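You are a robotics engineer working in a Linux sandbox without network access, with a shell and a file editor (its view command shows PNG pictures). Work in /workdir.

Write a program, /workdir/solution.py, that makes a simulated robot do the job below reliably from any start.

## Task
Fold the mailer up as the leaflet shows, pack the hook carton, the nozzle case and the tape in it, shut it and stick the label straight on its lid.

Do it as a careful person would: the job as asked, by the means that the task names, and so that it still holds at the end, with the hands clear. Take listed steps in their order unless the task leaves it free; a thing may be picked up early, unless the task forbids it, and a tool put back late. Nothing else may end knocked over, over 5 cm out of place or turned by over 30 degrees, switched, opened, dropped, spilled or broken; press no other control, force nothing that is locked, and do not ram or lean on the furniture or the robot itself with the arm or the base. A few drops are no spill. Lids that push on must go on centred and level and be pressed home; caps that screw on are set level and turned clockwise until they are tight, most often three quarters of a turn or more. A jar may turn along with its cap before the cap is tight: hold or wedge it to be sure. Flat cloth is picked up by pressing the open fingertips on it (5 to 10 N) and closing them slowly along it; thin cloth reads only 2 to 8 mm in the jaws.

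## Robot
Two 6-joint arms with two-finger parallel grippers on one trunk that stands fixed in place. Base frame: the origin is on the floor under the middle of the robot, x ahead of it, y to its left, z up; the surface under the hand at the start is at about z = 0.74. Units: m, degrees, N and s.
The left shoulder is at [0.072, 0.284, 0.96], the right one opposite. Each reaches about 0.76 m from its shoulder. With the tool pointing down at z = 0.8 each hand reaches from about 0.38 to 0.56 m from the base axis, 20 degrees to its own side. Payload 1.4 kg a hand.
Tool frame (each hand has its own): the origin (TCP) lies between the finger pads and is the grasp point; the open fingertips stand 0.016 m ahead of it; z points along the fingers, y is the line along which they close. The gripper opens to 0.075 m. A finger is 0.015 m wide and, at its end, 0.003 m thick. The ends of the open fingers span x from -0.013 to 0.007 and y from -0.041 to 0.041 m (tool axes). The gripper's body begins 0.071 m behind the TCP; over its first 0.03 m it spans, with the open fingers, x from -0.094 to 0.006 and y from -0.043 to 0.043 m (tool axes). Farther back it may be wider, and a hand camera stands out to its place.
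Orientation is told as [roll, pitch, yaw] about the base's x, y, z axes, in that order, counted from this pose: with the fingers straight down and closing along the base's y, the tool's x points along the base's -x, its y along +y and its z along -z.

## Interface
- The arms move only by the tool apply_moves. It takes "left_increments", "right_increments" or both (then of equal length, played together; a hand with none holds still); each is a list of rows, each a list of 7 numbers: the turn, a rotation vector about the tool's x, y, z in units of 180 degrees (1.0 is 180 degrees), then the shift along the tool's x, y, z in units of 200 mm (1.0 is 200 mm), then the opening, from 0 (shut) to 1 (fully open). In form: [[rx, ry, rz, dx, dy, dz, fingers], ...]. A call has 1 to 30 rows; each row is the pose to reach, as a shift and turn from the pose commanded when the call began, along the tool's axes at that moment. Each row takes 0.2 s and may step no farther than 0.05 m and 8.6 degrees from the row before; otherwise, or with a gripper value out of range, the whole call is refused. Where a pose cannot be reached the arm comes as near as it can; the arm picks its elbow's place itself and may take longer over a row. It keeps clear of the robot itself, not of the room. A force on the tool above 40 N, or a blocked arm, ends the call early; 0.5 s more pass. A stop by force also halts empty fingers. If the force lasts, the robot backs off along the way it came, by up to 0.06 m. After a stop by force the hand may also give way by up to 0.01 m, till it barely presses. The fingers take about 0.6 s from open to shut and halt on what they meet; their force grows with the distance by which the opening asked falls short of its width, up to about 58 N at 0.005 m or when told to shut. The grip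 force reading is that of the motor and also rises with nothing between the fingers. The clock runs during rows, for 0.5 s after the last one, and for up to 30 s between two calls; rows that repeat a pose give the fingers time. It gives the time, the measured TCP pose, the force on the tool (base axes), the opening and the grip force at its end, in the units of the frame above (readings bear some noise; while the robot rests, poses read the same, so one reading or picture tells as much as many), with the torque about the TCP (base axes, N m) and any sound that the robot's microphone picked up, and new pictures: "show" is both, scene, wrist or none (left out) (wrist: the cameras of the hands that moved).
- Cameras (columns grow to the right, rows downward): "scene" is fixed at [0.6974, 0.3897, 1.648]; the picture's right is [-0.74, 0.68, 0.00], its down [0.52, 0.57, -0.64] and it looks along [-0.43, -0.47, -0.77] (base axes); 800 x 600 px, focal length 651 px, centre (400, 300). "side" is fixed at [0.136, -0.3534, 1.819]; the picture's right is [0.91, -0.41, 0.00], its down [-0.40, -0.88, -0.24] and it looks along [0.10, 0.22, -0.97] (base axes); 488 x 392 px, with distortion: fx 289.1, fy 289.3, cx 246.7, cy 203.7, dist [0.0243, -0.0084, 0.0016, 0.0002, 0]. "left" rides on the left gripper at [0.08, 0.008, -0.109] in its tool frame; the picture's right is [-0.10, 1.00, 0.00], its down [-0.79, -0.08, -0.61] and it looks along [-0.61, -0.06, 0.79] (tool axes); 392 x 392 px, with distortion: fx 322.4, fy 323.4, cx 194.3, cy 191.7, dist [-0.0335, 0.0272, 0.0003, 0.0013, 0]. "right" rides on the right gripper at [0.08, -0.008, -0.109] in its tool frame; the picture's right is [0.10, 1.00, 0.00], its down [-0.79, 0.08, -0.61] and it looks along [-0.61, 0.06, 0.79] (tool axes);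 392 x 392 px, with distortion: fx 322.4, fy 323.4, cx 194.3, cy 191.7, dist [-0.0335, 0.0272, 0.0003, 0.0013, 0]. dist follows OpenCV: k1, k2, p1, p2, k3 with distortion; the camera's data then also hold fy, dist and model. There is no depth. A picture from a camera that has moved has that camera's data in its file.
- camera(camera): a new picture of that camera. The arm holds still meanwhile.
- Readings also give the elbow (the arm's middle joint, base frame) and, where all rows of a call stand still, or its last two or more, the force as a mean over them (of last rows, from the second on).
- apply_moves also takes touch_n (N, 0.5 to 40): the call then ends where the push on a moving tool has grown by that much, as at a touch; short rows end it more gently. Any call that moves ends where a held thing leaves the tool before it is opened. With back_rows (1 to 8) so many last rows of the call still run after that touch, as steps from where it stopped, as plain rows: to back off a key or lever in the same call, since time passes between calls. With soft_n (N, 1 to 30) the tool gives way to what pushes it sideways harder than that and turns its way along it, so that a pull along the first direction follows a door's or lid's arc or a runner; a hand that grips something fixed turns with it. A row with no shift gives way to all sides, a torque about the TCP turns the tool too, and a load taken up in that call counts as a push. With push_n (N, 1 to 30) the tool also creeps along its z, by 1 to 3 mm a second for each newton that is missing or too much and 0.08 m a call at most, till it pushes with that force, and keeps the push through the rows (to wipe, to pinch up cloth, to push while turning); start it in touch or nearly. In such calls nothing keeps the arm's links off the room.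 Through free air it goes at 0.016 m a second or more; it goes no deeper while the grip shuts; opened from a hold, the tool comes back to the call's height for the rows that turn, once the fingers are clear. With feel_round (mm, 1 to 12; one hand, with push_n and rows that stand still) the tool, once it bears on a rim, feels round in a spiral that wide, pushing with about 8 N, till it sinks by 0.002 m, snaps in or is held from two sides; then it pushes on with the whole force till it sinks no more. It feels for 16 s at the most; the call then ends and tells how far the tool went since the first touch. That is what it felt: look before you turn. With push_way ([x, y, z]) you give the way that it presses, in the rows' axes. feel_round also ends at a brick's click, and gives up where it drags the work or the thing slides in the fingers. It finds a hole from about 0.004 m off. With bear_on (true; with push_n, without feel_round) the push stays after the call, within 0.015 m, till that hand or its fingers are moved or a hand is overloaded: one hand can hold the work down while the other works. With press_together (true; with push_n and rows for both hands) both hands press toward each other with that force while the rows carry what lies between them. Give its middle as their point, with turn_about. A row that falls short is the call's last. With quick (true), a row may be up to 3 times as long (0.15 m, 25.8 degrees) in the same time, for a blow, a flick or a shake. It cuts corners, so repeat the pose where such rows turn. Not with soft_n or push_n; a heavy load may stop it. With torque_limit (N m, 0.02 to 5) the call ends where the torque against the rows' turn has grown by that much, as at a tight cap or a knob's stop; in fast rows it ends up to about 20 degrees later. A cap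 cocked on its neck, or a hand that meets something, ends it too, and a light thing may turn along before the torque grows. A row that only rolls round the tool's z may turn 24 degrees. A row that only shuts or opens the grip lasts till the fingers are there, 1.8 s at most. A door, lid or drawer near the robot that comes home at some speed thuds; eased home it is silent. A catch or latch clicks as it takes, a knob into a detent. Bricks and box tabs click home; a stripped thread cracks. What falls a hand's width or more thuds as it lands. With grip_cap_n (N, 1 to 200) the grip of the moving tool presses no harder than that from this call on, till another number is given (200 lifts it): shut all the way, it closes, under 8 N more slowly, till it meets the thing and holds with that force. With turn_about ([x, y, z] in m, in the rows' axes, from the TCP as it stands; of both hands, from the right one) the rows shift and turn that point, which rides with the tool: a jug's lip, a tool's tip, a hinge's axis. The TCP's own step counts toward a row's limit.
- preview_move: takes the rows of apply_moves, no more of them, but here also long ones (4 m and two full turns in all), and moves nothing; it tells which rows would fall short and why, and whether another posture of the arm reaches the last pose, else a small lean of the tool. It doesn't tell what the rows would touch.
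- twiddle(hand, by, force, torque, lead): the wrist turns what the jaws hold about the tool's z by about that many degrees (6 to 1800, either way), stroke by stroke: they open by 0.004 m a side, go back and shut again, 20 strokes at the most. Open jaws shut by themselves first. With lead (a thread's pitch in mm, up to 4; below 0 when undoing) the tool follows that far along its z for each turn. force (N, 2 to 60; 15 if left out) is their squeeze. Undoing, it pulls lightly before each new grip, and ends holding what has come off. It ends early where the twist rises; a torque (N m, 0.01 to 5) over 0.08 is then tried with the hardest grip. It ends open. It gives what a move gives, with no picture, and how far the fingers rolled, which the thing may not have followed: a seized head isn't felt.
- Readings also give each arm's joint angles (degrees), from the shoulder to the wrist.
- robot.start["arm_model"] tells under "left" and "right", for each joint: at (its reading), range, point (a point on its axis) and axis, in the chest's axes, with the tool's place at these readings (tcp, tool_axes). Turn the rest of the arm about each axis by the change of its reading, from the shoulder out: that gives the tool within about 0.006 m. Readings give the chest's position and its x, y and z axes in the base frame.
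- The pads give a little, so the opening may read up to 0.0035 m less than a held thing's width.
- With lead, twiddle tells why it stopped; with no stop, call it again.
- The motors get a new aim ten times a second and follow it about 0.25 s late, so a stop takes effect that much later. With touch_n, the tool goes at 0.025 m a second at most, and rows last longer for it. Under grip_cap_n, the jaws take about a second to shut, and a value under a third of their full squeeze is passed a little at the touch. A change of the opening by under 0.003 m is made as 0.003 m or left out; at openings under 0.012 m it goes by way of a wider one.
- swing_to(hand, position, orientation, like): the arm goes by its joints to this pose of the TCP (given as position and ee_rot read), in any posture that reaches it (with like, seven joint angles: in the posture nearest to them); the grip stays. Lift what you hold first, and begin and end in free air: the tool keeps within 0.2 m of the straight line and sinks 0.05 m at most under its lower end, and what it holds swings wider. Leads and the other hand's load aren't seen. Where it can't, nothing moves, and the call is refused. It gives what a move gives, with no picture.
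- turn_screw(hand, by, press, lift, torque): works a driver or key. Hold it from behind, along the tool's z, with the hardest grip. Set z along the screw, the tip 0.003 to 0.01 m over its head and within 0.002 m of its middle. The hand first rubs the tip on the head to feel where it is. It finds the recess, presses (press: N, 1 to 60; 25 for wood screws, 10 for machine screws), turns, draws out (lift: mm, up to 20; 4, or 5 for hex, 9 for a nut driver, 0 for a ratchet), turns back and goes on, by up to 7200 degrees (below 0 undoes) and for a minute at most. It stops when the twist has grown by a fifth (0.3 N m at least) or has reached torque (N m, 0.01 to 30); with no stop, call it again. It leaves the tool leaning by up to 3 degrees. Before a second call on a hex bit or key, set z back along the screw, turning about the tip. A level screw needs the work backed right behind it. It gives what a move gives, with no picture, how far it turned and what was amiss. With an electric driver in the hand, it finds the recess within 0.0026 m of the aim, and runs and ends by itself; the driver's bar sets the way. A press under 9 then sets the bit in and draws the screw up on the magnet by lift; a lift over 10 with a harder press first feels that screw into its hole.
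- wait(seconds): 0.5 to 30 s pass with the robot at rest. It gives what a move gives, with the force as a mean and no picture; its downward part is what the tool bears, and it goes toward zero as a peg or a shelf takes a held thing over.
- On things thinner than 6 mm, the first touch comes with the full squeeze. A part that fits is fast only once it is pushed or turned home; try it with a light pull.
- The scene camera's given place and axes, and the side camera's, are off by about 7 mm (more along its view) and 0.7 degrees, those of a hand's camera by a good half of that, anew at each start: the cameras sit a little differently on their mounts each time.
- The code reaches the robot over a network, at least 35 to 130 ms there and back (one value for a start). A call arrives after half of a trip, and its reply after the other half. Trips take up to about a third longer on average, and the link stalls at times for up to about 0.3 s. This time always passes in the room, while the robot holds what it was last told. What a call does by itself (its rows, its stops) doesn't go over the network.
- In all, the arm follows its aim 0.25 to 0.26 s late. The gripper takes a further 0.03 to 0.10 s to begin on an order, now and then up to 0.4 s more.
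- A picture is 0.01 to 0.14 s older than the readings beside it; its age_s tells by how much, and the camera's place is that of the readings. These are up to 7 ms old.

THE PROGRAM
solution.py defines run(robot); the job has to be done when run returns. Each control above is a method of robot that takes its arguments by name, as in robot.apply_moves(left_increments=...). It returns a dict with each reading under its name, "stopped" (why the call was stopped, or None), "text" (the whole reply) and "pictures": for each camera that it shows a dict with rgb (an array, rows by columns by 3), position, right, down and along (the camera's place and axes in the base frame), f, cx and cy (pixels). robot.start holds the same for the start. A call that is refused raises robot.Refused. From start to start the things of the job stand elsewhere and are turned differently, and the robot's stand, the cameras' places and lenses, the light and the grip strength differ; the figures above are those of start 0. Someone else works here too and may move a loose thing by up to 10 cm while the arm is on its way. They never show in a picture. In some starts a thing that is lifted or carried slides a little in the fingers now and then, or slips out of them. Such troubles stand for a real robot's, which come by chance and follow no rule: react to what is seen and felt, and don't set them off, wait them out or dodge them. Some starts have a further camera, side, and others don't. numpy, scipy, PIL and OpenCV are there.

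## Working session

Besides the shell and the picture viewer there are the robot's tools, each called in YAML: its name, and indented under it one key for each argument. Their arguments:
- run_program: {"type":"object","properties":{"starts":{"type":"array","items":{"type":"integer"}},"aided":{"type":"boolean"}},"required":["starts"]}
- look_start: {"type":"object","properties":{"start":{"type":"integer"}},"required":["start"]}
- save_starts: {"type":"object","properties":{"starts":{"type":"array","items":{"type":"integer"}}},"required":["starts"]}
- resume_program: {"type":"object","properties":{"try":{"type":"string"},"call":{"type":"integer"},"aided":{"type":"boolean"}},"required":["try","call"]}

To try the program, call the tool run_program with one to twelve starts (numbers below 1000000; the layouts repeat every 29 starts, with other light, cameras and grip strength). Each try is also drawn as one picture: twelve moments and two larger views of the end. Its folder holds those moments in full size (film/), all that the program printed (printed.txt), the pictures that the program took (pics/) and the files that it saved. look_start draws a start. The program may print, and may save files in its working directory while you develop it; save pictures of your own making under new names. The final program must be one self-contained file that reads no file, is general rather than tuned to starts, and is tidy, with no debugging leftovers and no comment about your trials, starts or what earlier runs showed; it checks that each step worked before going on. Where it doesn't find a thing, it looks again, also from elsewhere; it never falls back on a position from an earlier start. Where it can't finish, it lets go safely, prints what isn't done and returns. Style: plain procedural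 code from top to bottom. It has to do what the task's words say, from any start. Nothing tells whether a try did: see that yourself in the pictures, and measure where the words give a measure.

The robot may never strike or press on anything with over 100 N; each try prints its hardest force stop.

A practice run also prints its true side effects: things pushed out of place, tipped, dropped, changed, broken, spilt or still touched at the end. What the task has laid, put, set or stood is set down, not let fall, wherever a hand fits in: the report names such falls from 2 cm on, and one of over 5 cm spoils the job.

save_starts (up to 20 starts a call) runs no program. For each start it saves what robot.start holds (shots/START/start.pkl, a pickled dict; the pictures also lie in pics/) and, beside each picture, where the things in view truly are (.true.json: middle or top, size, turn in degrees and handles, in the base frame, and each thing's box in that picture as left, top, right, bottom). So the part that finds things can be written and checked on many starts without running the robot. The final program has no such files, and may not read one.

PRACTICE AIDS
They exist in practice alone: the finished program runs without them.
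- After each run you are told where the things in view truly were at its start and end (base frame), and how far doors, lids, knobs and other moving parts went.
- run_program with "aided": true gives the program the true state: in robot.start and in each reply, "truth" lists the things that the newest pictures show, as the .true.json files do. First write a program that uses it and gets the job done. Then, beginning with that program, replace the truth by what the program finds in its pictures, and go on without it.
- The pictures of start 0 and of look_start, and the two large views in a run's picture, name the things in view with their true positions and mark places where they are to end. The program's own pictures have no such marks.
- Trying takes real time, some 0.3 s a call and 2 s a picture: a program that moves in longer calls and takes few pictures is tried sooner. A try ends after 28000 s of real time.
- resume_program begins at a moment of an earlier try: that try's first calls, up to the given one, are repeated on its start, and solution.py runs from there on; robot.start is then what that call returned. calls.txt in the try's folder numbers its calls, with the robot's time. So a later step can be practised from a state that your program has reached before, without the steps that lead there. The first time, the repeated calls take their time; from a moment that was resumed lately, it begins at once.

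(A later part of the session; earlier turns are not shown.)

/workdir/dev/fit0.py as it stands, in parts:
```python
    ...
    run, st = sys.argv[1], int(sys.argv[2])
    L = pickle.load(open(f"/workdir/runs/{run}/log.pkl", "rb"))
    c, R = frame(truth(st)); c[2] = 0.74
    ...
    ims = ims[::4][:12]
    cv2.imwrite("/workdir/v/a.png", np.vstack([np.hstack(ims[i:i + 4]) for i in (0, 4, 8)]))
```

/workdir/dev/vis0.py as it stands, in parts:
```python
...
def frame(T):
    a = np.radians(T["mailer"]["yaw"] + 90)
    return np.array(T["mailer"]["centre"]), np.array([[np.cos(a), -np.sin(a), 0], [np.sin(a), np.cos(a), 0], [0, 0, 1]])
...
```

```bash
mkdir -p /workdir/src; cd /workdir; cat > src/a_base.py <<'EOF'
"""Fold a roll-end mailer, pack three things in it, shut it and label it.

Lengths are in metres unless a name or comment says mm; angles are in degrees.
The mailer's frame has its origin on the table under the middle of the base panel,
u toward the lid, v to the left and z up.
"""
from types import SimpleNamespace

import cv2
import numpy as np
from scipy.ndimage import map_coordinates
from scipy.optimize import least_squares
from scipy.spatial.transform import Rotation

HANDS = ("left", "right")
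SIGN = {"left": 1, "right": -1}
OTHER = {"left": "right", "right": "left"}
TABLE = 0.74
JAW = 0.075
X, Y, Z = np.eye(3)
DOWN = np.diag([-1.0, 1.0, -1.0])
TIP = np.array([0.0, 0.0, 0.016])
LIMITS = np.array([[-148, 173], [-88, 118], [25, 175], [-88, 88], [2, 178], [-118, 118]], float)
UPPER_ARM, FOREARM, WRIST_LINK = 0.264, (0.245, 0.06), 0.074
WRIST = np.array([-0.044, 0.0, -0.1663])

S = SimpleNamespace()


class Failed(Exception):
    """A step that did not work and cannot be made good."""


# ---------------------------------------------------------------- geometry

def turn(axis, degrees):
    """Rotation matrix about a unit axis."""
    return cv2.Rodrigues(np.asarray(axis, float) * np.radians(degrees))[0]


def turn_of(R):
    """Rotation vector of a matrix, in degrees."""
    return Rotation.from_matrix(R).as_rotvec(degrees=True)


def unit(v):
    return np.asarray(v, float) / np.linalg.norm(v)


def from_angles(angles):
    return Rotation.from_euler("xyz", angles, degrees=True).as_matrix() @ DOWN


# ---------------------------------------------------------------- arms

def joints(hand, p, R):
    """Joint angles for a tool pose, or None beyond the arm's length."""
    s = SIGN[hand]
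    wrist = p + R @ WRIST - [0.06, 0.3 * s, 0.96]
    heading = np.arctan2(wrist[1], wrist[0])
    out = np.array([np.cos(heading), np.sin(heading), 0.0])
    across = np.array([-out[1], out[0], 0.0])
    pitch = np.arctan2(R[:, 2] @ out, R[2, 2]) % (2 * np.pi)
    link = np.sin(pitch) * out + np.cos(pitch) * Z
    hinge = np.cos(pitch) * -out + np.sin(pitch) * Z
    end = wrist - WRIST_LINK * link
    r, h, fore = end @ out - 0.02, end[2], np.hypot(*FOREARM)
    cosine = (r * r + h * h - UPPER_ARM ** 2 - fore ** 2) / (2 * UPPER_ARM * fore)
    if abs(cosine) > 1:
        return None
    bend = np.arccos(cosine)
    shoulder = np.arctan2(r, h) - np.arctan2(fore * np.sin(bend), UPPER_ARM + fore * np.cos(bend))
    elbow = bend + np.arctan2(FOREARM[1], FOREARM[0])
    lean = np.pi / 2 + s * np.arcsin(np.clip(R[:, 2] @ across, -1, 1))
    roll = s * np.arctan2(-R[:, 1] @ hinge, -R[:, 0] @ hinge)
    return np.degrees([-s * heading, shoulder, elbow, pitch - shoulder - elbow, lean, roll])


def tool_pose(hand, q):
    s = SIGN[hand]
    R = turn(Z, -s * q[0])
    p = np.array([0.06, 0.3 * s, 0.96]) + 0.02 * R[:, 0]
    R = R @ turn(Y, q[1])
    p = p + UPPER_ARM * R[:, 2]
    R = R @ turn(Y, q[2])
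    p = p + R @ [-FOREARM[1], 0, FOREARM[0]]
    R = R @ turn(Y, q[3])
    p = p + WRIST_LINK * R[:, 2]
    R = R @ turn(X, -s * (q[4] - 90)) @ turn(Z, -s * q[5])
    return p - R @ WRIST, R


def room(hand, p, R):
    """Degrees left to the nearest joint limit at this pose."""
    q = joints(hand, p, R)
    return -90.0 if q is None else min((q - LIMITS[:, 0]).min(), (LIMITS[:, 1] - q).min())


def true_pose(hand, p, R, errors=None):
    """Where the tool really is when the motors read this pose.

    The errors are six joint offsets, a shift of the arm's foot (mm) and the sag of two joints.
    """
    e = S.errors[hand] if errors is None else errors
    q = joints(hand, p, R)
    if q is None:
        return p, R
    q = q + e[:6]
    q[2] += e[9] * np.sin(np.radians(q[1] + q[2]))
    q[3] += e[10] * np.sin(np.radians(q[1] + q[2] + q[3]))
    p, R = tool_pose(hand, q)
    return p + e[6:9] / 1000, R


def read_pose(hand, p, R):
    """The pose to command so that the tool really gets to this one."""
    aim_p, aim_R = p, R
    for _ in range(3):
        got_p, got_R = true_pose(hand, aim_p, aim_R)
        aim_p, aim_R = aim_p + p - got_p, R @ got_R.T @ aim_R
    return aim_p, Rotation.from_matrix(aim_R).as_matrix()


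def reading(hand):
    return np.array(S.last[hand + "_position"]), from_angles(S.last[hand + "_ee_rot"])


def where(hand):
    """The true pose of the TCP now."""
    return true_pose(hand, *reading(hand))


def aim(hand):
    """The true pose that the hand was last sent to."""
    return true_pose(hand, *S.command[hand])


def rows_between(ways, step, swing):
    """Cut each hand's list of (place, axes, opening) into equally many short rows."""
    rows = {hand: [] for hand in ways}
    now = {hand: aim(hand) for hand in ways}
    for index in range(max(len(way) for way in ways.values())):
        goal = {hand: way[min(index, len(way) - 1)] for hand, way in ways.items()}
        shift = {hand: goal[hand][0] - now[hand][0] for hand in ways}
        spin = {hand: turn_of(goal[hand][1] @ now[hand][1].T) for hand in ways}
        count = max(max(np.linalg.norm(shift[h]) / step, np.linalg.norm(spin[h]) / swing) for h in ways)
        count = max(1, int(np.ceil(count - 0.01)))
        for hand in ways:
            for part in np.arange(1, count + 1) / count:
                pose = now[hand][0] + part * shift[hand], turn(spin[hand], part) @ now[hand][1]
                rows[hand].append((*read_pose(hand, *pose), goal[hand][2]))
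            now[hand] = goal[hand][:2]
    return rows


def move(ways, step=0.035, swing=7.5, rest=0, **options):
    """Take one or both hands through their waypoints; False if they stopped or fell short."""
    rows = rows_between(ways, step, swing)
    for hand in rows:
        rows[hand] += rows[hand][-1:] * rest
    for first in range(0, len(next(iter(rows.values()))), 30):
        increments = {}
        for hand in rows:
            p0, R0 = S.command[hand]
            increments[hand + "_increments"] = [
                [*(turn_of(R0.T @ R) / 180), *(R0.T @ (p - p0) / 0.2), float(np.clip(opening / JAW, 0, 1))]
                for p, R, opening in rows[hand][first:first + 30]]
        S.last = S.robot.apply_moves(**increments, **options)
        fell_short = False
        for hand in rows:
            p, R, S.opening[hand] = rows[hand][first:first + 30][-1]
            short = hand + " hand out of reach" in S.last["text"]
            S.command[hand] = reading(hand) if S.last["stopped"] or short else (p, R)
            fell_short |= short
        if S.last["stopped"] or fell_short:
            return False
    return True


def go(hand, p, R, opening=None, **options):
    return move({hand: [(p, R, S.opening[hand] if opening is None else opening)]}, **options)


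def park_pose(hand):
    return np.array([0.29, 0.38 * SIGN[hand], 0.97]), DOWN, S.opening[hand]


def begin(robot):
    S.robot, S.last = robot, robot.start
    S.command = {hand: reading(hand) for hand in HANDS}
    S.opening = {hand: S.last[hand + "_opening"] for hand in HANDS}
    S.errors = {hand: np.zeros(17) for hand in HANDS}
    S.fixed = {name: camera_of(picture) for name, picture in robot.start["pictures"].items() if name not in HANDS}
    S.mount = {}
    for hand in HANDS:
        camera, (p, R) = camera_of(robot.start["pictures"][hand]), reading(hand)
        S.mount[hand] = camera._replace(p=R.T @ (camera.p - p), R=R.T @ camera.R)


EOF
cat > src/b_cam.py <<'EOF'
# ---------------------------------------------------------------- cameras

Camera = namedtuple("Camera", "p R focal centre dist")
View = namedtuple("View", "name camera rgb")


def camera_of(picture):
    axes = Rotation.from_matrix(np.column_stack([picture[k] for k in ("right", "down", "along")])).as_matrix()
    return Camera(np.array(picture["position"], float), axes,
                  np.array([picture["f"], picture.get("fy", picture["f"])]),
                  np.array([picture["cx"], picture["cy"]]), np.array(picture.get("dist", np.zeros(5)), float))


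def nudged(camera, change):
    """The camera shifted (mm) and turned (degrees) along its parent's axes."""
    return camera._replace(p=camera.p + change[:3] / 1000, R=turn(change[3:], 1) @ camera.R)


def hand_camera(hand, read, errors=None):
    e = S.errors[hand] if errors is None else errors
    p, R = true_pose(hand, *read, e)
    mount = nudged(S.mount[hand], e[11:])
    return mount._replace(p=p + R @ mount.p, R=R @ mount.R)


def project(camera, points):
    """Pixels of points; those behind the camera or far outside its view land off the picture."""
    local = (points - camera.p) @ camera.R
    depth = np.maximum(local[..., 2], 1e-3)
    x, y = np.clip(local[..., 0] / depth, -1.5, 1.5), np.clip(local[..., 1] / depth, -1.5, 1.5)
    k1, k2, p1, p2, k3 = camera.dist
    r2 = x * x + y * y
    gain = 1 + r2 * (k1 + r2 * (k2 + r2 * k3))
    bent = np.stack([x * gain + 2 * p1 * x * y + p2 * (r2 + 2 * x * x),
                     y * gain + p1 * (r2 + 2 * y * y) + 2 * p2 * x * y], -1)
    return bent * camera.focal + camera.centre


def look(name):
    rgb = S.robot.camera(camera=name)["pictures"][name]["rgb"]
    return View(name, hand_camera(name, reading(name)) if name in HANDS else S.fixed[name], rgb)


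def top_view(view, centre, z, half, cell):
    """The picture laid onto a level plane: rows run along x, columns along y. Also where it has data."""
    steps = np.arange(-round(half / cell), round(half / cell) + 1) * cell
    x, y = np.meshgrid(centre[0] + steps, centre[1] + steps, indexing="ij")
    pixels = project(view.camera, np.stack([x, y, np.full_like(x, z)], -1)).astype(np.float32)
    seen = ((pixels >= 0) & (pixels <= np.array(view.rgb.shape[1::-1]) - 1)).all(-1)
    return cv2.remap(view.rgb, pixels[..., 0], pixels[..., 1], cv2.INTER_LINEAR).astype(np.float32), seen


# ---------------------------------------------------------------- the flat blank

BOARD = 0.003
# Left half of the blank's outline (u, v in mm), in runs that have card on their right.
OUTLINE = [
    [(-118.5, 11), (-118.5, 89)],
    [(-116.5, 91), (-114.8, 115.3), (-100.6, 139.5), (-60, 139.5)],
    [(-55.1, 143), (-55.1, 158)],
    [(-51.2, 160), (-47.8, 227.3), (-42, 227.3)],
    [(-14, 227.3), (14, 227.3)],
    [(42, 227.3), (47.8, 227.3), (51.2, 160)],
    [(55.1, 158), (55.1, 143)],
    [(60, 139.5), (100.6, 139.5), (114.8, 115.3), (115.7, 104)],
    [(127.4, 102.8), (135.4, 113.6), (148.6, 126.4), (165.3, 138), (196.8, 138), (216.5, 84)],
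    [(226, 77.5), (263, 77.5), (272.6, 74.4), (279.5, 67.4), (282.8, 58), (282.8, 0)]]
SLOTS = [[(17, 84.5), (39, 84.5)], [(39, 89), (17, 89)], [(-39, 84.5), (-17, 84.5)], [(-17, 89), (-39, 89)]]


def frame_of(pose):
    """Origin and axes of the mailer from its x, y and yaw."""
    return np.array([pose[0], pose[1], TABLE]), turn(Z, pose[2])


def outline_points(pose):
    """Points along the flat blank's upper edge, and the way out of the card at each."""
    points, normals = [], []
    for line in OUTLINE + SLOTS:
        for a, b in zip(np.array(line[:-1], float), np.array(line[1:], float)):
            length, along = np.linalg.norm(b - a), unit(b - a)
            count = max(1, int((length - 3) / 4))
            for distance in 1.5 + (length - 3) * (np.arange(count) + 0.5) / count:
                for mirror in ([1, 1, 1], [1, -1, 1]):
                    points.append(np.r_[(a + distance * along) / 1000, BOARD] * mirror)
                    normals.append(np.r_[-along[1], along[0], 0] * mirror)
    origin, axes = frame_of(pose)
    return np.array(points) @ axes.T + origin, np.array(normals) @ axes.T


def find_blank(views):
    """Rough x, y and yaw of the blank, by sliding its shape over the card-coloured part of the table."""
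    cell, half, centre = 0.005, 0.7, (0.4, 0.0)
    votes = 0
    for view in views:
        rgb, seen = top_view(view, centre, TABLE, half, cell)
        warmth, bright = np.log((rgb[..., 0] + 5) / (rgb[..., 2] + 5)), rgb.mean(-1)
        lit = seen & (bright > 70)
        warmth -= np.percentile(warmth[lit], 25)
        votes = votes + (lit & (warmth > 0.25) & (warmth < 0.9)) * 1.0 - (lit & (warmth < 0.18) & (bright < 215))
    side = np.array([corner for line in OUTLINE for corner in line]) / 1000
    shape = np.vstack([side, side[::-1] * [1, -1]])
    best = (-np.inf, None)
    for yaw in range(-60, 61, 2):
        inside = np.zeros((131, 131), np.uint8)
        cv2.fillPoly(inside, [np.int32((shape @ turn(Z, yaw)[:2, :2].T / cell + 65)[:, ::-1] * 16)], 1, shift=4)
        rim = cv2.dilate(inside, np.ones((11, 11), np.uint8)) - inside
        score = cv2.filter2D(np.float32(votes), -1, np.float32(inside) - 1.5 * rim, borderType=cv2.BORDER_CONSTANT)
        row, column = np.unravel_index(score.argmax(), score.shape)
        if score.max() / inside.sum() > best[0]:
            best = (score.max() / inside.sum(), np.r_[centre + np.array([row, column]) * cell - half, yaw])
    return best


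def fit_outline(view, pose, reach=40):
    """The camera's true place that puts the blank's outline on its edges in the picture.

    Gives the camera, the covariance of its place (mm, degrees) and how many edge points agree.
    """
    smooth = cv2.GaussianBlur(np.float32(view.rgb), (0, 0), 0.7)
    warmth, bright = smooth[..., 0] - smooth[..., 2], smooth.mean(-1)
    points, normals = outline_points(pose)
    change = np.zeros(6)
    for span in [r for r in (40, 25, 15, 8, 5, 3, 3) if r <= reach]:
        camera = nudged(view.camera, change)
        pixels = project(camera, points)
        along = project(camera, points + 0.001 * np.cross(normals, Z)) - pixels
        out = np.c_[-along[:, 1], along[:, 0]] / (np.linalg.norm(along, axis=1, keepdims=True) + 1e-9)
        out *= np.sign(((project(camera, points + 0.001 * normals) - pixels) * out).sum(1, keepdims=True))
        offsets = np.arange(-span - 3, span + 3.01, 0.5)
        line = (pixels[:, None] + offsets[:, None] * out[:, None])[..., ::-1].transpose(2, 0, 1)
        warm, light = (map_coordinates(layer, line, order=1, cval=np.nan) for layer in (warmth, bright))
        drop = np.nan_to_num((warm[:, 4:-8] - warm[:, 8:-4]) * (light[:, 12:] > 70) * (light[:, :-12] > 90))
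        shift, strength = peak(drop, offsets[6:-6])
        found = strength > 15
        if found.sum() < 20:
            return view.camera, None, 0
        edge = (pixels + shift[:, None] * out)[found]

        def misses(x):
            return ((project(nudged(view.camera, x), points[found]) - edge) * out[found]).sum(1)

        prior = np.diag([1 / 20 ** 2] * 3 + [1 / 6 ** 2] * 3) * max(1, span / 3) ** 3
        change, covariance = robust_steps(misses, change, prior, max(0.5, span / 5))
    return nudged(view.camera, change), covariance, int((np.abs(misses(change)) < 0.7).sum())


def peak(profiles, offsets):
    """Place and height of each row's highest value; no height where that lies at an end."""
    rows, top = np.arange(len(profiles)), profiles.argmax(1)
    inner = np.clip(top, 1, profiles.shape[1] - 2)
    before, height, after = (profiles[rows, inner + k] for k in (-1, 0, 1))
    fraction = np.clip(0.5 * (before - after) / np.minimum(before + after - 2 * height, -1e-6), -1, 1)
    return offsets[inner] + fraction * (offsets[1] - offsets[0]), height * (top == inner)


def robust_steps(misses, x, prior, scale, count=4):
    """Gauss-Newton steps that give little weight to misses far over the scale."""
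    for _ in range(count):
        miss = misses(x)
        slopes = np.column_stack([(misses(x + 0.01 * e) - miss) / 0.01 for e in np.eye(len(x))])
        weight = 1 / (1 + (miss / scale) ** 2)
        normal = slopes.T @ (weight[:, None] * slopes) + prior
        x = x - np.linalg.solve(normal, slopes.T @ (weight * miss) + prior @ x)
    return x, np.linalg.inv(normal)


# ---------------------------------------------------------------- calibration

FINGERTIPS = np.array([[0.006, -0.039, 0.016], [0.006, 0.039, 0.016]])
ERROR_SIZES = np.array([2] * 6 + [6] * 3 + [0.7] * 2 + [4] * 3 + [0.7] * 3, float)


def fingertip_pixels(hand, views):
    """The ends of the open fingers: they stay dark while the background changes."""
    lightest = np.sort([np.float32(view.rgb).mean(-1) for view in views], 0)[-len(views) // 3]
    tips = []
    for guess in project(S.mount[hand], FINGERTIPS):
        left, top = np.int32(guess) - 40
        patch = cv2.resize(lightest[top:top + 85, left:left + 80], None, fx=4, fy=4, interpolation=cv2.INTER_CUBIC)
        dark = patch < (np.percentile(patch, 3) + np.median(patch[:100])) / 2
        _, labels, boxes, _ = cv2.connectedComponentsWithStats(np.uint8(dark))
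        finger = 1 + boxes[1:, cv2.CC_STAT_AREA].argmax()
        end = boxes[finger, cv2.CC_STAT_TOP]
        tips.append([left + (np.where(labels[end + 8] == finger)[0].mean() + 0.5) / 4 - 0.5, top + end / 4 - 0.5])
    return np.array(tips)


def viewing_poses(hand, pose):
    """Tool poses of many kinds from which the hand's camera sees much of the blank."""
    s, (origin, axes) = SIGN[hand], frame_of(pose)
    poses = []
    for u, v, yaw, ahead, inward in [
            (50, 70, -15, 0, 0), (60, 30, 20, -25, 0), (30, 60, 45, 15, 10), (80, 60, 60, -10, 30), (20, 20, 85, 0, 0),
            (40, 60, 90, 30, -5), (60, 90, 115, -10, -10), (70, 20, 110, 10, 35), (40, 100, 55, 5, -20)]:
        R = axes @ turn(Y, -ahead) @ turn(X, -s * inward) @ turn(Z, -s * yaw) @ DOWN
        target = origin + axes @ [u / 1000, s * v / 1000, 0]
        toward_shoulder = unit([0.06, 0.3 * s, TABLE] - target)
        sight = R @ [-0.5, 0, 0.866]
        for retreat in np.arange(0, 0.16, 0.02):
            camera = target + retreat * toward_shoulder + sight * 0.25 / sight[2]
            p = camera - R @ S.mount[hand].p
            if room(hand, p, R) > 5 and camera[0] > 0.2 and p[2] > TABLE + 0.09:
                poses.append((p, R))
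                break
    return poses


def survey(hand, pose):
    """Look at the blank from all round; for each view the reading and the camera's place in the mailer's frame."""
    origin, axes = frame_of(pose)
    views, sightings = [], []
    for p, R in viewing_poses(hand, pose):
        go(hand, p, R, JAW, step=0.045, rest=1)
        views.append(look(hand))
        camera, covariance, count = fit_outline(views[-1], pose)
        if count >= 50:
            spread = np.kron(np.eye(2), axes)
            covariance = spread.T @ covariance @ spread * 0.3 + np.diag([1.0] * 3 + [0.04] * 3)
            sightings.append((reading(hand), axes.T @ (camera.p - origin), axes.T @ camera.R,
                              np.linalg.cholesky(np.linalg.inv(covariance)).T))
    if len(sightings) < 4:
        raise Failed("the mailer is not seen well enough by the %s hand" % hand)
    return sightings, fingertip_pixels(hand, views)


def calibrate(pose, surveys):
    """Set both arms' errors from their surveys, and give the mailer's pose in the frame that they then share."""
    def misses(x):
        origin, axes = frame_of(pose + x[:3] * [0.001, 0.001, 1])
        parts = [x[:3] / [15, 15, 2]]
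        for hand, errors in zip(HANDS, x[3:].reshape(2, -1)):
            sightings, tips = surveys[hand]
            parts += [errors / ERROR_SIZES, (project(nudged(S.mount[hand], errors[11:]), FINGERTIPS) - tips).ravel() / 0.5]
            for read, p, R, weight in sightings:
                camera = hand_camera(hand, read, errors)
                parts.append(weight @ np.r_[(axes.T @ (camera.p - origin) - p) * 1000, turn_of(axes.T @ camera.R @ R.T)])
        return np.concatenate(parts)

    fit = least_squares(misses, np.zeros(37), loss="soft_l1", f_scale=2.0, diff_step=None, max_nfev=25)
    S.errors = dict(zip(HANDS, fit.x[3:].reshape(2, -1)))
    return pose + fit.x[:3] * [0.001, 0.001, 1]


def find_mailer():
    """Find the blank and use it as the target that calibrates the arms and the fixed cameras."""
    move({hand: [park_pose(hand)] for hand in HANDS}, step=0.045)
    views = [look(name) for name in S.fixed]
    score, pose = find_blank(views)
    surveys = {}
    for hand in HANDS:
        surveys[hand] = survey(hand, pose)
        go(hand, *park_pose(hand), step=0.045)
    S.pose = calibrate(pose, surveys)
    for view in views:
        camera, _, count = fit_outline(view, S.pose, reach=15)
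        if count >= 80:
            S.fixed[view.name] = camera


EOF
sed -i 's/^from types import SimpleNamespace/from collections import namedtuple\nfrom types import SimpleNamespace/' src/a_base.py
cat > dev/devlib.py <<'EOF'
# ---------------------------------------------------------------- dev only
import pickle, time, os
np.set_printoptions(precision=1, suppress=True, linewidth=200)
LOG = []
_T0 = time.time()
_look0 = look
def look(name):
    r = S.robot.camera(camera=name)
    v = View(name, hand_camera(name, reading(name)) if name in HANDS else S.fixed[name], r["pictures"][name]["rgb"])
    S.truth = r.get("truth")
    LOG.append(dict(tag=getattr(S, "tag", ""), name=name, cam=tuple(v.camera), rgb=v.rgb, truth=S.truth, t=S.last["t"], hands={h: (*where(h), S.last[h + "_opening"]) for h in HANDS}, pose=getattr(S, "pose", None), folds=dict(getattr(S, "folds", {}))))
    return v
def dump():
    pickle.dump(LOG, open("log.pkl", "wb"))
class Counting:
    def __init__(self, robot, n=0): self.r = robot; self.n = n; self.start = robot.start
    def __getattr__(self, k):
        f = getattr(self.r, k)
        if k == "Refused": return f
        def g(**kw):
            self.n += 1
            return f(**kw)
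        return g
def checkpoint(name):
    d = {k: v for k, v in vars(S).items() if k != "robot"}
    d["last"] = {k: v for k, v in d["last"].items() if k != "pictures"}
    d["fixed"] = {k: tuple(v) for k, v in S.fixed.items()}; d["mount"] = {k: tuple(v) for k, v in S.mount.items()}
    d["calls"] = S.robot.n
    pickle.dump(d, open(f"ck_{name}.pkl", "wb"))
    print("CK", name, "call", S.robot.n, "t", S.last["t"], "wall %.0f" % (time.time() - _T0))
def restore(robot, path):
    vars(S).update(pickle.load(open(path, "rb")))
    S.fixed = {k: Camera(*v) for k, v in S.fixed.items()}; S.mount = {k: Camera(*v) for k, v in S.mount.items()}
    S.robot = Counting(robot, S.calls)
def local(p):
    o, A = frame_of(S.pose)
    return A.T @ (p - o) * 1000
def rep(tag, *hands):
    o, A = frame_of(S.pose)
    for h in hands or HANDS:
        p, R = where(h); pa, Ra = aim(h)
        print(tag, h[0], "tip", local(p + R @ TIP), "lag", A.T @ (p + R @ TIP - pa - Ra @ TIP) * 1000, "rot", A.T @ turn_of(R @ Ra.T), "F", A.T @ S.last[h + "_ft_force"], "op %.1f" % (S.last[h + "_opening"] * 1000), S.last["stopped"] or "", *[l for l in S.last["text"].split("\n") if "reach" in l or "sound" in l or "click" in l])
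def angles(tag, *cams):
    S.tag = tag; T = {}
    for c in cams or ("scene",):
        look(c)
        T.update({t["name"]: t for t in S.truth or []})
    m = T.get("mailer")
    short = lambda n: "".join(w[0] for w in n.split()[1:]).upper()
    print(tag, "TRUE", m and (np.round(np.array(m["centre"]) * 1000), m["yaw"] + 90, m["tilt"]), " ".join("%s=%.0f" % (short(n), t["now"]) for n, t in sorted(T.items()) if "now" in t and abs(t["now"]) > 1))
    return T
EOF
cat > dev/e1.py <<'EOF'
def run(robot):
    begin(Counting(robot))
    find_mailer()
    print(S.pose * [1000, 1000, 1]); print(S.errors)
    angles("cal")
    checkpoint("cal")
    dump()
EOF
cat > mk.sh <<'EOF'
#!/bin/bash
cd /workdir; cat src/*.py dev/devlib.py ${1:-dev/e1.py} > solution.py; python3 -m py_compile solution.py
EOF
chmod +x mk.sh; cat > dev/load.py <<'EOF'
import glob
exec("".join(open(f).read() for f in sorted(glob.glob("/workdir/src/*.py"))))
import pickle, json, sys, time
np.set_printoptions(precision=1, suppress=True, linewidth=200)
def start_of(st): return pickle.load(open(f"/workdir/shots/{st}/start.pkl", "rb"))
def truth_of(st):
    T = {}
    for f in glob.glob(f"/workdir/shots/{st}/pics/*.true.json"):
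        for t in json.load(open(f))["things"]: T[t["name"]] = t
    return T
EOF
cat > dev/t1.py <<'EOF'
exec(open("/workdir/dev/load.py").read())
for st in range(29):
    s = start_of(st); begin(SimpleNamespace(start=s)); m = truth_of(st)["mailer"]
    if st == 0:
        for h in HANDS:
            q = joints(h, *reading(h)); print(q, 1000 * (tool_pose(h, q)[0] - reading(h)[0]), turn_of(tool_pose(h, q)[1] @ reading(h)[1].T))
            q = np.array([20, 30, 100, 20, 60, 40.]); print(joints(h, *tool_pose(h, q)))
    tp = np.array([*m["centre"][:2], m["yaw"] + 90])
    out = []
    for names in (["scene"], ["side"], ["scene", "side"]):
        sc, pose = find_blank([View(n, S.fixed[n], s["pictures"][n]["rgb"]) for n in names])
        out += ["%.2f" % sc, (pose - tp) * [1000, 1000, 1]]
    print(st, *out, [len(viewing_poses(h, tp)) for h in HANDS])
EOF
python3 dev/t1.py; ./mk.sh
```

```text
[51.7 32.3 68.3 79.1 89.8 51.6] [0. 0. 0.] [0. 0. 0.]
[ 20.  30. 100.  20.  60.  40.]
[-16.2   7.9  94.2  77.7  90.2 -16.3] [0. 0. 0.] [ 0. -0. -0.]
[ 20.  30. 100.  20.  60.  40.]
0 1.34 [-16.  16.  -1.] 1.25 [-1.  1.  1.] 2.45 [-6. 11.  1.] [5, 7]
1 1.10 [-3. 40. -1.] 1.52 [-8. -5. -1.] 2.09 [-3. 30.  1.] [5, 7]
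2 1.49 [-18.  -4.   0.] 1.20 [ 7. 11.  0.] 2.37 [-18.  -4.   0.] [7, 6]
3 1.47 [ 2. -6.  1.] 1.51 [2. 9. 1.] 2.88 [ 2. -1.  1.] [7, 7]
4 1.26 [-1. -7.  0.] 1.21 [-1. 13.  0.] 2.25 [-1. -2.  0.] [5, 4]
5 1.45 [ 0. 11. -1.] 1.35 [ 10. -14.   1.] 2.55 [ 5. -4.  1.] [7, 6]
6 1.42 [-18. -15.  -1.] 1.09 [7. 0. 1.] 2.13 [-13. -15.   1.] [5, 7]
7 1.41 [ 3. -1. -1.] 0.58 [-2.  4.  1.] 1.94 [-2. -1. -1.] [8, 5]
8 1.47 [-18.  -1.   0.] 1.51 [-3. -6.  0.] 2.82 [-8. -6.  0.] [5, 7]
9 1.43 [ 4. -4.  0.] 1.42 [ 14. -29.   2.] 2.57 [  9. -19.   0.] [7, 6]
10 1.45 [ -5. -18.  -1.] 1.53 [-5. -8. -1.] 2.94 [ -5. -13.  -1.] [5, 7]
11 1.36 [12. -2.  0.] 1.48 [-13.  -2.   0.] 2.47 [-8.  3. -2.] [7, 6]
12 1.37 [-3.  0. -1.] 1.10 [ 2.  5. -3.] 2.46 [-3.  0. -1.] [5, 3]
13 1.36 [ 8. -9.  1.] 1.53 [-2. -9.  1.] 2.79 [ 3. -4. -1.] [5, 6]
14 1.28 [ 9.  7. -1.] 1.41 [-11.   7.   1.] 2.39 [ 4.  7. -1.] [6, 7]
15 1.35 [16. -9.  0.] 1.38 [-14.   6.   0.] 2.27 [11. -4.  0.] [7, 6]
16 1.48 [ 23. -11.   1.] 0.94 [  8. -16.   1.] 2.28 [ 23. -16.   1.] [6, 6]
17 1.51 [-3.  8.  0.] 1.53 [-3. -2.  0.] 2.92 [-3.  3.  0.] [7, 7]
18 1.46 [ 5. 14.  1.] 1.45 [ 5. -1.  1.] 2.75 [5. 9. 1.] [7, 7]
19 1.45 [1. 7. 0.] 1.48 [21.  2.  0.] 2.63 [16.  2.  2.] [6, 6]
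20 1.02 [ 3. -7.  1.] 1.48 [ 3. -7.  1.] 2.51 [ 3. -7.  1.] [6, 7]
21 1.22 [4. 4. 0.] 1.18 [-1. -1.  0.] 2.40 [4. 4. 0.] [5, 4]
22 1.52 [  1. -24.  -1.] 1.39 [-9.  6. -1.] 2.50 [ -4. -14.  -1.] [6, 5]
23 1.39 [ -1. -10.   1.] 1.43 [-6.  0.  1.] 2.72 [-1. -5.  1.] [5, 7]
24 1.51 [-14.  -7.   0.] 0.59 [ 1. -2.  0.] 1.97 [-9. -2. -2.] [6, 6]
25 1.41 [-5. 31. -2.] 1.53 [0. 6. 0.] 2.73 [-5. 16.  0.] [7, 6]
26 1.42 [  8. -14.   0.] 1.47 [ 3. -9.  0.] 2.84 [ 8. -9.  0.] [6, 7]
27 1.37 [ 6. 21.  0.] 1.02 [-9. -4.  0.] 2.11 [ 1. 16.  0.] [7, 6]
28 1.14 [ 0. -2.  0.] 0.89 [  5. -12.   0.] 1.96 [ 0. -7.  0.] [7, 7]
```

run_program:
  starts: [28]
  aided: true

```text
start 28: the program ran to its end; ended at 40 s after 32 calls; force stops 0; side effects: none; picture: runs/007_start28/film.png
truly, at the start (base frame, m): mailer middle [0.33, 0.002, 0.741], turned -86.0 degrees; hook carton middle [0.574, -0.285, 0.752], turned -83.0 degrees; mailer inside top [0.334, 0.002, 0.743], turned -86.0 degrees; nozzle case middle [0.494, -0.289, 0.752], turned -93.0 degrees; tape middle [0.414, -0.293, 0.752], turned 93.0 degrees; label middle [0.349, 0.374, 0.815], turned -88.0 degrees; mailer left outer wall middle [0.321, 0.127, 0.741], turned to -0.0 degrees (shut 90.0, open 0.0); mailer left wall top middle [0.319, 0.163, 0.741], turned to 0.0 degrees (shut 90.0, open 0.0); mailer left back ear middle [0.407, 0.121, 0.741], turned to 0.0 degrees (shut 90.0, open 0.0); mailer left front ear middle [0.237, 0.109, 0.741], turned to -0.0 degrees (shut 90.0, open 0.0); mailer left inner wall middle [0.316, 0.198, 0.741], turned to 0.0 degrees (shut 90.0, open 0.0); mailer back wall middle [0.416, 0.007, 0.741], turned to -0.0 degrees (shut 90.0, open 0.0); mailer front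 wall middle [0.244, -0.004, 0.741], turned to 0.0 degrees (shut 90.0, open 0.0); mailer left lid wing middle [0.494, 0.119, 0.741], turned to 0.0 degrees (shut 90.0, open 0.0); mailer lid middle [0.501, 0.013, 0.741], turned to -0.0 degrees (shut 90.0, open 0.0); mailer right outer wall middle [0.338, -0.124, 0.741], turned to -0.0 degrees (shut 90.0, open 0.0)
truly, at the end (base frame, m): mailer middle [0.33, 0.002, 0.741], turned -86.0 degrees; hook carton middle [0.574, -0.285, 0.752], turned -83.0 degrees; mailer inside top [0.334, 0.002, 0.743], turned -86.0 degrees; nozzle case middle [0.494, -0.289, 0.752], turned -93.0 degrees; tape middle [0.414, -0.293, 0.752], turned 93.0 degrees; label middle [0.349, 0.374, 0.815], turned -88.0 degrees; label feeder middle [0.386, 0.375, 0.777], turned -88.0 degrees; mailer left inner wall middle [0.316, 0.198, 0.741], turned to 0.0 degrees (shut 90.0, open 0.0); mailer right inner wall middle [0.343, -0.195, 0.741], turned to 0.0 degrees (shut 90.0, open 0.0); mailer left wall top middle [0.319, 0.163, 0.741], turned to 0.0 degrees (shut 90.0, open 0.0); order tray middle [0.494, -0.289, 0.746], turned -87.0 degrees; mailer right wall top middle [0.341, -0.16, 0.741], turned to 0.0 degrees (shut 90.0, open 0.0); mailer left outer wall middle [0.321, 0.127, 0.741], turned to -0.0 degrees (shut 90.0, open 0.0); mailer right outer wall middle [0.338, -0.124, 0.741], turned to -0.0 degrees (shut 90.0, open 0.0); mailer right front ear middle [0.252, -0.118, 0.741], turned to -0.0 degrees (shut 90.0, open 0.0); mailer left front ear middle [0.237, 0.109, 0.741], turned to -0.0 degrees (shut 90.0, open 0.0)
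truly, parts that move: mailer left outer wall turns from 90 (shut) to 0 (open) degrees: -0 at the start, -0 to -0 on the way, -0 at the end; mailer left wall top turns from 90 (shut) to 0 (open) degrees: 0 at the start, 0 to 0 on the way, 0 at the end; mailer left back ear turns from 90 (shut) to 0 (open) degrees: 0 at the start, 0 to 0 on the way, 0 at the end; mailer left front ear turns from 90 (shut) to 0 (open) degrees: -0 at the start, -0 to -0 on the way, -0 at the end; mailer left inner wall turns from 90 (shut) to 0 (open) degrees: 0 at the start, 0 to 0 on the way, 0 at the end; mailer back wall turns from 90 (shut) to 0 (open) degrees: -0 at the start, -0 to -0 on the way, -0 at the end; mailer front wall turns from 90 (shut) to 0 (open) degrees: 0 at the start, 0 to 0 on the way, 0 at the end; mailer left lid wing turns from 90 (shut) to 0 (open) degrees: 0 at the start, 0 to 0 on the way, 0 at the end
[322.3   2.9   4.4]
{'left': array([-1.2, -0.2,  0.6,  3.1, -1.1,  3.3,  2.6,  1.7, -2.2, -0.4,  0.7, -3.7, -5.2,  3.5, -0.3,  0.3,  0.1]), 'right': array([-0.7, -0.4,  0.5,  1. , -3. ,  0.7, -0.6, -3.8, -3.3, -0.1,  1. , -5.7,  2. ,  7.3,  0.3, -0.1, -0.1])}
cal TRUE (array([330.,   2., 741.]), 4.0, 0) 
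CK cal call 32 t 37.9 wall 38
```

```bash
cd /workdir; cat > src/c_frame.py <<'EOF'
# ---------------------------------------------------------------- poses in the mailer's frame

def stance(yaw=0.0, ahead=0.0, left=0.0):
    """Tool axes in the mailer's frame: turned about the vertical, then pointing so far ahead and to the left."""
    return turn(Y, -ahead) @ turn(X, left) @ turn(Z, yaw) @ DOWN


def at(point, axes, opening=0.0, finger=0):
    """Waypoint that puts the fingertips (or with finger +1 or -1, that one's pad) at a point given in mm."""
    origin, frame = frame_of(S.pose)
    R = frame @ axes
    return origin + frame @ point / 1000 - R @ (TIP + finger * opening / 2 * Y), R, opening


EOF
cat > dev/e1.py <<'EOF'
def run(robot):
    restore(robot, "/workdir/runs/007_start28/ck_cal.pkl")
    RR = stance(90, 0, 15)
    move({"right": [at([0, -50, 60], RR), at([0, -50, 15], RR)]}, rest=1); rep("above", "right")
    for z in (8, 4, 2, 0, -2, -5, -10):
        move({"right": [at([0, -50, z], RR)]}, rest=1); rep("z%d" % z, "right")
    RL = stance(0, 0, -20)
    move({"left": [at([80, 152, 60], RL), at([80, 152, 10], RL)]}, rest=1); rep("above", "left")
    for z in (4, 2, 0, -2):
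        move({"left": [at([80, 152, z], RL)]}, rest=1); rep("z%d" % z, "left")
    angles("down", "left")
    for v in (146, 142, 138, 134, 130):
        move({"left": [at([80, v, -1], RL)]}, rest=1); rep("v%d" % v, "left")
    angles("push", "left")
    for a in (10, 20, 30, 50, 70, 90):
        r = 42
        move({"left": [at([80, 93 + r * np.cos(np.radians(a)), r * np.sin(np.radians(a))], RL)]}, rest=1); rep("a%d" % a, "left")
        angles("a%d" % a, "left")
    move({"left": [at([80, 130, 45], RL), at([60, 150, 90], RL)]}, rest=1)
    angles("free", "left", "scene")
    checkpoint("a")
    dump()
EOF
./mk.sh
cat > dev/show.py <<'EOF'
import sys, pickle, cv2, numpy as np, glob
run = sorted(glob.glob(f"/workdir/runs/{sys.argv[1]}*"))[-1]
L = pickle.load(open(run + "/log.pkl", "rb"))
if len(sys.argv) == 2:
    print([(i, e["tag"], e["name"]) for i, e in enumerate(L)]); sys.exit()
idx = eval("list(" + sys.argv[2] + ")") if sys.argv[2] != "all" else range(len(L))
size = int(sys.argv[3]) if len(sys.argv) > 3 else 392
cols = int(sys.argv[4]) if len(sys.argv) > 4 else 4
sys.path.insert(0, "/workdir/dev"); exec(open("/workdir/dev/load.py").read())
ims = []
for i in idx:
    e = L[i]; im = e["rgb"][..., ::-1]
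    if e["name"] in ("scene", "side"):
        cam = Camera(*e["cam"]); c = np.array([e["pose"][0] + 0.02, e["pose"][1], 0.8]); q = project(cam, c)
        r = cam.focal[0] * 0.22 / np.linalg.norm(c - cam.p)
        M = np.array([[size / 2 / r, 0, size / 2 - q[0] * size / 2 / r], [0, size / 2 / r, size / 2 - q[1] * size / 2 / r]])
        im = cv2.warpAffine(im, M, (size, size), flags=cv2.INTER_CUBIC)
    else: im = cv2.resize(im[::-1, ::-1], (size, size), interpolation=cv2.INTER_CUBIC)
    im = np.ascontiguousarray(im); cv2.putText(im, f"{i % len(L)} {e['tag']} {e['name']}", (3, 14), 0, 0.5, (0, 0, 255), 1); ims.append(im)
while len(ims) % cols and len(ims) > cols: ims.append(ims[0] * 0)
cv2.imwrite("/workdir/v/a.png", np.vstack([np.hstack(ims[i:i + cols]) for i in range(0, len(ims), cols)]))
EOF
```

```text
(no output)
```

resume_program:
  try: "007_start28"
  call: 32
  aided: true

```text
start 28: the program ran to its end; ended at 71 s after 35 calls; force stops 0; side effects: order box is still touched; picture: runs/008_start28/film.png
truly, at the start (base frame, m): mailer middle [0.33, 0.002, 0.741], turned -86.0 degrees; hook carton middle [0.574, -0.285, 0.752], turned -83.0 degrees; mailer inside top [0.334, 0.002, 0.743], turned -86.0 degrees; nozzle case middle [0.494, -0.289, 0.752], turned -93.0 degrees; tape middle [0.414, -0.293, 0.752], turned 93.0 degrees; label middle [0.349, 0.374, 0.815], turned -88.0 degrees; mailer left outer wall middle [0.321, 0.127, 0.741], turned to -0.0 degrees (shut 90.0, open 0.0); mailer left wall top middle [0.319, 0.163, 0.741], turned to 0.0 degrees (shut 90.0, open 0.0); mailer left back ear middle [0.407, 0.121, 0.741], turned to 0.0 degrees (shut 90.0, open 0.0); mailer left front ear middle [0.237,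 0.109, 0.741], turned to -0.0 degrees (shut 90.0, open 0.0); mailer left inner wall middle [0.316, 0.198, 0.741], turned to 0.0 degrees (shut 90.0, open 0.0); mailer back wall middle [0.416, 0.007, 0.741], turned to -0.0 degrees (shut 90.0, open 0.0); mailer front wall middle [0.244, -0.004, 0.741], turned to 0.0 degrees (shut 90.0, open 0.0); mailer left lid wing middle [0.494, 0.119, 0.741], turned to 0.0 degrees (shut 90.0, open 0.0); mailer lid middle [0.501, 0.013, 0.741], turned to -0.0 degrees (shut 90.0, open 0.0); mailer right outer wall middle [0.338, -0.124, 0.741], turned to -0.0 degrees (shut 90.0, open 0.0)
truly, at the end (base frame, m): mailer middle [0.33, 0.002, 0.741], turned -86.0 degrees; hook carton middle [0.574, -0.285, 0.752], turned -83.0 degrees; mailer inside top [0.334, 0.002, 0.743], turned -86.0 degrees; nozzle case middle [0.494, -0.289, 0.752], turned -93.0 degrees; tape middle [0.414, -0.293, 0.752], turned 93.0 degrees; label middle [0.349, 0.374, 0.815], turned -88.0 degrees; mailer right outer wall middle [0.338, -0.124, 0.741], turned to 0.0 degrees (shut 90.0, open 0.0); mailer right back ear middle [0.422, -0.106, 0.741], turned to 0.0 degrees (shut 90.0, open 0.0); mailer back wall middle [0.416, 0.008, 0.741], turned to 0.0 degrees (shut 90.0, open 0.0); mailer front wall middle [0.244, -0.004, 0.741], turned to 0.0 degrees (shut 90.0, open 0.0); mailer right front ear middle [0.253, -0.118, 0.741], turned to 0.0 degrees (shut 90.0, open 0.0); mailer right wall top middle [0.341, -0.16, 0.741], turned to -0.0 degrees (shut 90.0, open 0.0); mailer left back ear middle [0.407, 0.121, 0.742], turned to 0.0 degrees (shut 90.0, open 0.0); mailer left wall top middle [0.319, 0.163, 0.741], turned to -0.0 degrees (shut 90.0, open 0.0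); mailer left outer wall middle [0.321, 0.127, 0.741], turned to -0.0 degrees (shut 90.0, open 0.0); mailer left inner wall middle [0.316, 0.198, 0.741], turned to 0.0 degrees (shut 90.0, open 0.0)
truly, parts that move: mailer left outer wall turns from 90 (shut) to 0 (open) degrees: -0 at the start, -0 to -0 on the way, -0 at the end; mailer left wall top turns from 90 (shut) to 0 (open) degrees: 0 at the start, 0 to 0 on the way, -0 at the end; mailer left back ear turns from 90 (shut) to 0 (open) degrees: 0 at the start, 0 to 0 on the way, 0 at the end; mailer left front ear turns from 90 (shut) to 0 (open) degrees: -0 at the start, -0 to -0 on the way, -0 at the end; mailer left inner wall turns from 90 (shut) to 0 (open) degrees: 0 at the start, 0 to 0 on the way, 0 at the end; mailer back wall turns from 90 (shut) to 0 (open) degrees: -0 at the start, -0 to -0 on the way, 0 at the end; mailer front wall turns from 90 (shut) to 0 (open) degrees: 0 at the start, 0 to 0 on the way, 0 at the end; mailer left lid wing turns from 90 (shut) to 0 (open) degrees: 0 at the start, 0 to 0 on the way, -0 at the end
ip [  0.  -50.1   4.9] lag [ 0.  -0.1  2.9] rot [ 0.  -0.2 -0. ] F [0.5 0.1 4.1] op 0.0 
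z0 r tip [ -0.4 -50.5   4.3] lag [-0.4 -0.5  4.3] rot [-0.1  0.  -0.1] F [-2.5 -3.2  9.9] op 0.0 
z-2 r tip [ -0.4 -50.8   3.8] lag [-0.4 -0.8  5.8] rot [-0.1  0.  -0.1] F [-4.6 -2.3 16. ] op 0.0 
z-5 r tip [ -0.6 -51.    3.1] lag [-0.6 -1.   8.1] rot [-0.2  0.1 -0.2] F [-3.6 -1.6 21.5] op 0.0 
z-10 r tip [ -1.3 -51.7   0.9] lag [-1.3 -1.7 10.9] rot [-0.4  0.3 -0.2] F [-4.  -2.8 30.1] op 0.0 
above l tip [ 80.4 152.   12.4] lag [ 0.4 -0.   2.4] rot [ 0.2 -0.2 -0. ] F [0.1 0.4 1.7] op 0.0 
z4 l tip [ 79.9 151.6   5.5] lag [-0.1 -0.4  1.5] rot [ 0.2 -0.1 -0. ] F [-0.3  0.3  0.7] op 0.0 
z2 l tip [ 79.8 152.    2.6] lag [-0.2  0.   0.6] rot [ 0.2 -0.1 -0. ] F [-0.5  0.5  0.4] op 0.0 
z0 l tip [ 80.  152.3   1.3] lag [0.  0.3 1.3] rot [0.2 0.  0.1] F [-0.5 -0.1  1.4] op 0.0 
z-2 l tip [ 79.5 152.    0.2] lag [-0.5  0.   2.2] rot [ 0.2  0.  -0. ] F [0.4 0.6 2.9] op 0.0 
down TRUE (array([330.,   2., 741.]), 4.0, 0) 
v146 l tip [ 79.4 148.1   0.2] lag [-0.6  2.1  1.2] rot [ 0.6  0.1 -0. ] F [-1.8  1.1  4. ] op 0.0 
v142 l tip [ 79.2 146.9   0. ] lag [-0.8  4.9  1. ] rot [ 1.1  0.1 -0. ] F [-2.   4.6  6.3] op 0.0 
v138 l tip [ 79.4 146.1   0. ] lag [-0.6  8.1  1. ] rot [ 2.   0.1 -0.1] F [-1.3  6.6  6.8] op 0.0 
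v134 l tip [ 79.1 145.3  -0.4] lag [-0.9 11.3  0.6] rot [ 2.5  0.2 -0.2] F [0.6 8.8 9.8] op 0.0 
v130 l tip [ 78.9 144.7  -0.7] lag [-1.1 14.7  0.3] rot [ 3.4  0.2 -0.3] F [-0.7  9.8 11. ] op 0.0 
push TRUE (array([330.,   2., 741.]), 4.0, 0) 
a10 l tip [ 77.7 137.8   5.8] lag [-2.3  3.5 -1.5] rot [ 0.6  0.4 -0.2] F [ 0.8 -0.6 -2.8] op 0.0 
a10 TRUE (array([330.,   2., 741.]), 4.0, 0) 
a20 l tip [ 79.7 134.6  12.6] lag [-0.3  2.1 -1.7] rot [ 0.4 -0.1 -0. ] F [ 0.9  1.4 -0.8] op 0.0 
a20 TRUE (array([330.,   2., 741.]), 4.0, 0) 
a30 l tip [ 79.9 131.   19.3] lag [-0.1  1.6 -1.7] rot [ 0.4 -0.1 -0. ] F [ 2.2 -0.3 -2.1] op 0.0 
a30 TRUE (array([330.,   2., 741.]), 4.0, 0) 
a50 l tip [ 79.9 121.4  32.3] lag [-0.1  1.4  0.1] rot [ 0.2 -0.1 -0.1] F [ 1.8  1.1 -0.3] op 0.0 
a50 TRUE (array([330.,   2., 741.]), 4.0, 0) 
a70 l tip [ 78.8 107.6  37.8] lag [-1.2  0.3 -1.7] rot [ 0.1  0.  -0.2] F [ 0.7 -0.3 -1. ] op 0.0 
a70 TRUE (array([330.,   2., 741.]), 4.0, 0) 
a90 l tip [80.3 92.5 42.8] lag [ 0.3 -0.5  0.8] rot [-0.  -0.2 -0.2] F [-2.   1.  -0.4] op 0.0 
a90 TRUE (array([330.,   2., 741.]), 4.0, 0) 
free TRUE (array([330.,   2., 741.]), 4.0, 0) 
CK a call 67 t 70.6 wall 96
```

```bash
cd /workdir; head -12 runs/008_start28/printed.txt; python3 dev/show.py 008 "[0,1,2,-1]" 450
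```

```text
above r tip [  0.7 -50.1  17.6] lag [ 0.7 -0.1  2.6] rot [ 0.1 -0.2 -0.1] F [0.1 0.6 1.1] op 0.0 
z8 r tip [ -0.1 -50.3  10.2] lag [-0.1 -0.3  2.2] rot [ 0.  -0.2 -0. ] F [-0.3  0.2  1.3] op 0.0 
z4 r tip [ -0.5 -50.    6. ] lag [-0.5  0.   2. ] rot [ 0.  -0.2 -0. ] F [-0.3  0.1  1.6] op 0.0 
z2 r tip [  0.  -50.1   4.9] lag [ 0.  -0.1  2.9] rot [ 0.  -0.2 -0. ] F [0.5 0.1 4.1] op 0.0 
z0 r tip [ -0.4 -50.5   4.3] lag [-0.4 -0.5  4.3] rot [-0.1  0.  -0.1] F [-2.5 -3.2  9.9] op 0.0 
z-2 r tip [ -0.4 -50.8   3.8] lag [-0.4 -0.8  5.8] rot [-0.1  0.  -0.1] F [-4.6 -2.3 16. ] op 0.0 
z-5 r tip [ -0.6 -51.    3.1] lag [-0.6 -1.   8.1] rot [-0.2  0.1 -0.2] F [-3.6 -1.6 21.5] op 0.0 
z-10 r tip [ -1.3 -51.7   0.9] lag [-1.3 -1.7 10.9] rot [-0.4  0.3 -0.2] F [-4.  -2.8 30.1] op 0.0 
above l tip [ 80.4 152.   12.4] lag [ 0.4 -0.   2.4] rot [ 0.2 -0.2 -0. ] F [0.1 0.4 1.7] op 0.0 
z4 l tip [ 79.9 151.6   5.5] lag [-0.1 -0.4  1.5] rot [ 0.2 -0.1 -0. ] F [-0.3  0.3  0.7] op 0.0 
z2 l tip [ 79.8 152.    2.6] lag [-0.2  0.   0.6] rot [ 0.2 -0.1 -0. ] F [-0.5  0.5  0.4] op 0.0 
z0 l tip [ 80.  152.3   1.3] lag [0.  0.3 1.3] rot [0.2 0.  0.1] F [-0.5 -0.1  1.4] op 0.0 
```

View /workdir/v/a.png

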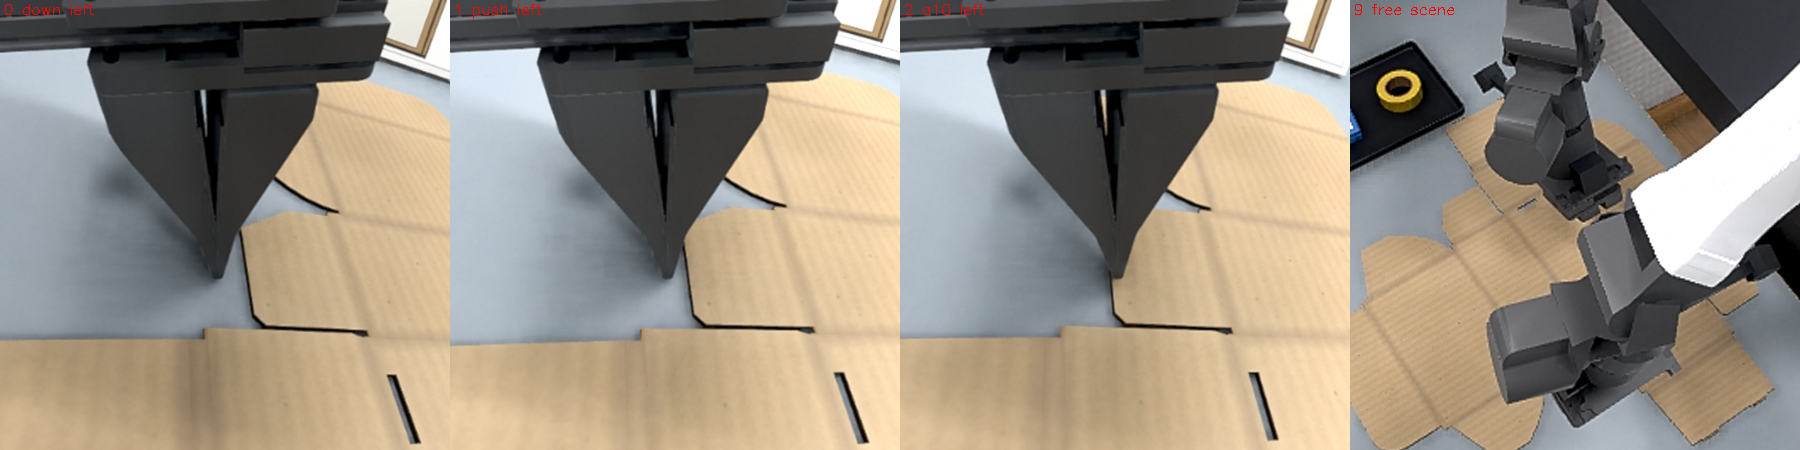

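```bash
cd /workdir; cat > dev/e1.py <<'EOF'
def run(robot):
    restore(robot, "/workdir/runs/007_start28/ck_cal.pkl")
    RR = stance(90, 0, 15)
    move({"right": [at([0, -50, 60], RR), at([0, -50, 15], RR)]}, rest=1)
    move({"right": [at([0, -50, -2], RR)]}, step=0.005, rest=1)
    RL = stance(0, 0, -20)
    move({"left": [at([80, 145, 60], RL), at([80, 145, 10], RL)]}, rest=1)
    for v, z in ((144, 3), (144, -1), (140, 0), (136, 0), (134, 1), (134, 2), (134, 3), (134, 4), (134, 6), (134, 9)):
        move({"left": [at([80, v, z], RL)]}, rest=1); rep("v%d z%d" % (v, z), "left")
        if z in (0, 4, 9): angles("z%d" % z, "left")
    for a in (20, 30, 50, 70, 90):
        r = 42
        move({"left": [at([80, 93 + r * np.cos(np.radians(a)), r * np.sin(np.radians(a))], RL)]}, step=0.004, rest=1); rep("a%d" % a, "left")
        angles("a%d" % a, "left")
    move({"left": [at([80, 130, 45], RL), at([60, 150, 90], RL)]}, rest=1)
    angles("free", "left")
    checkpoint("a")
    dump()
EOF
./mk.sh
```

```text
(no output)
```

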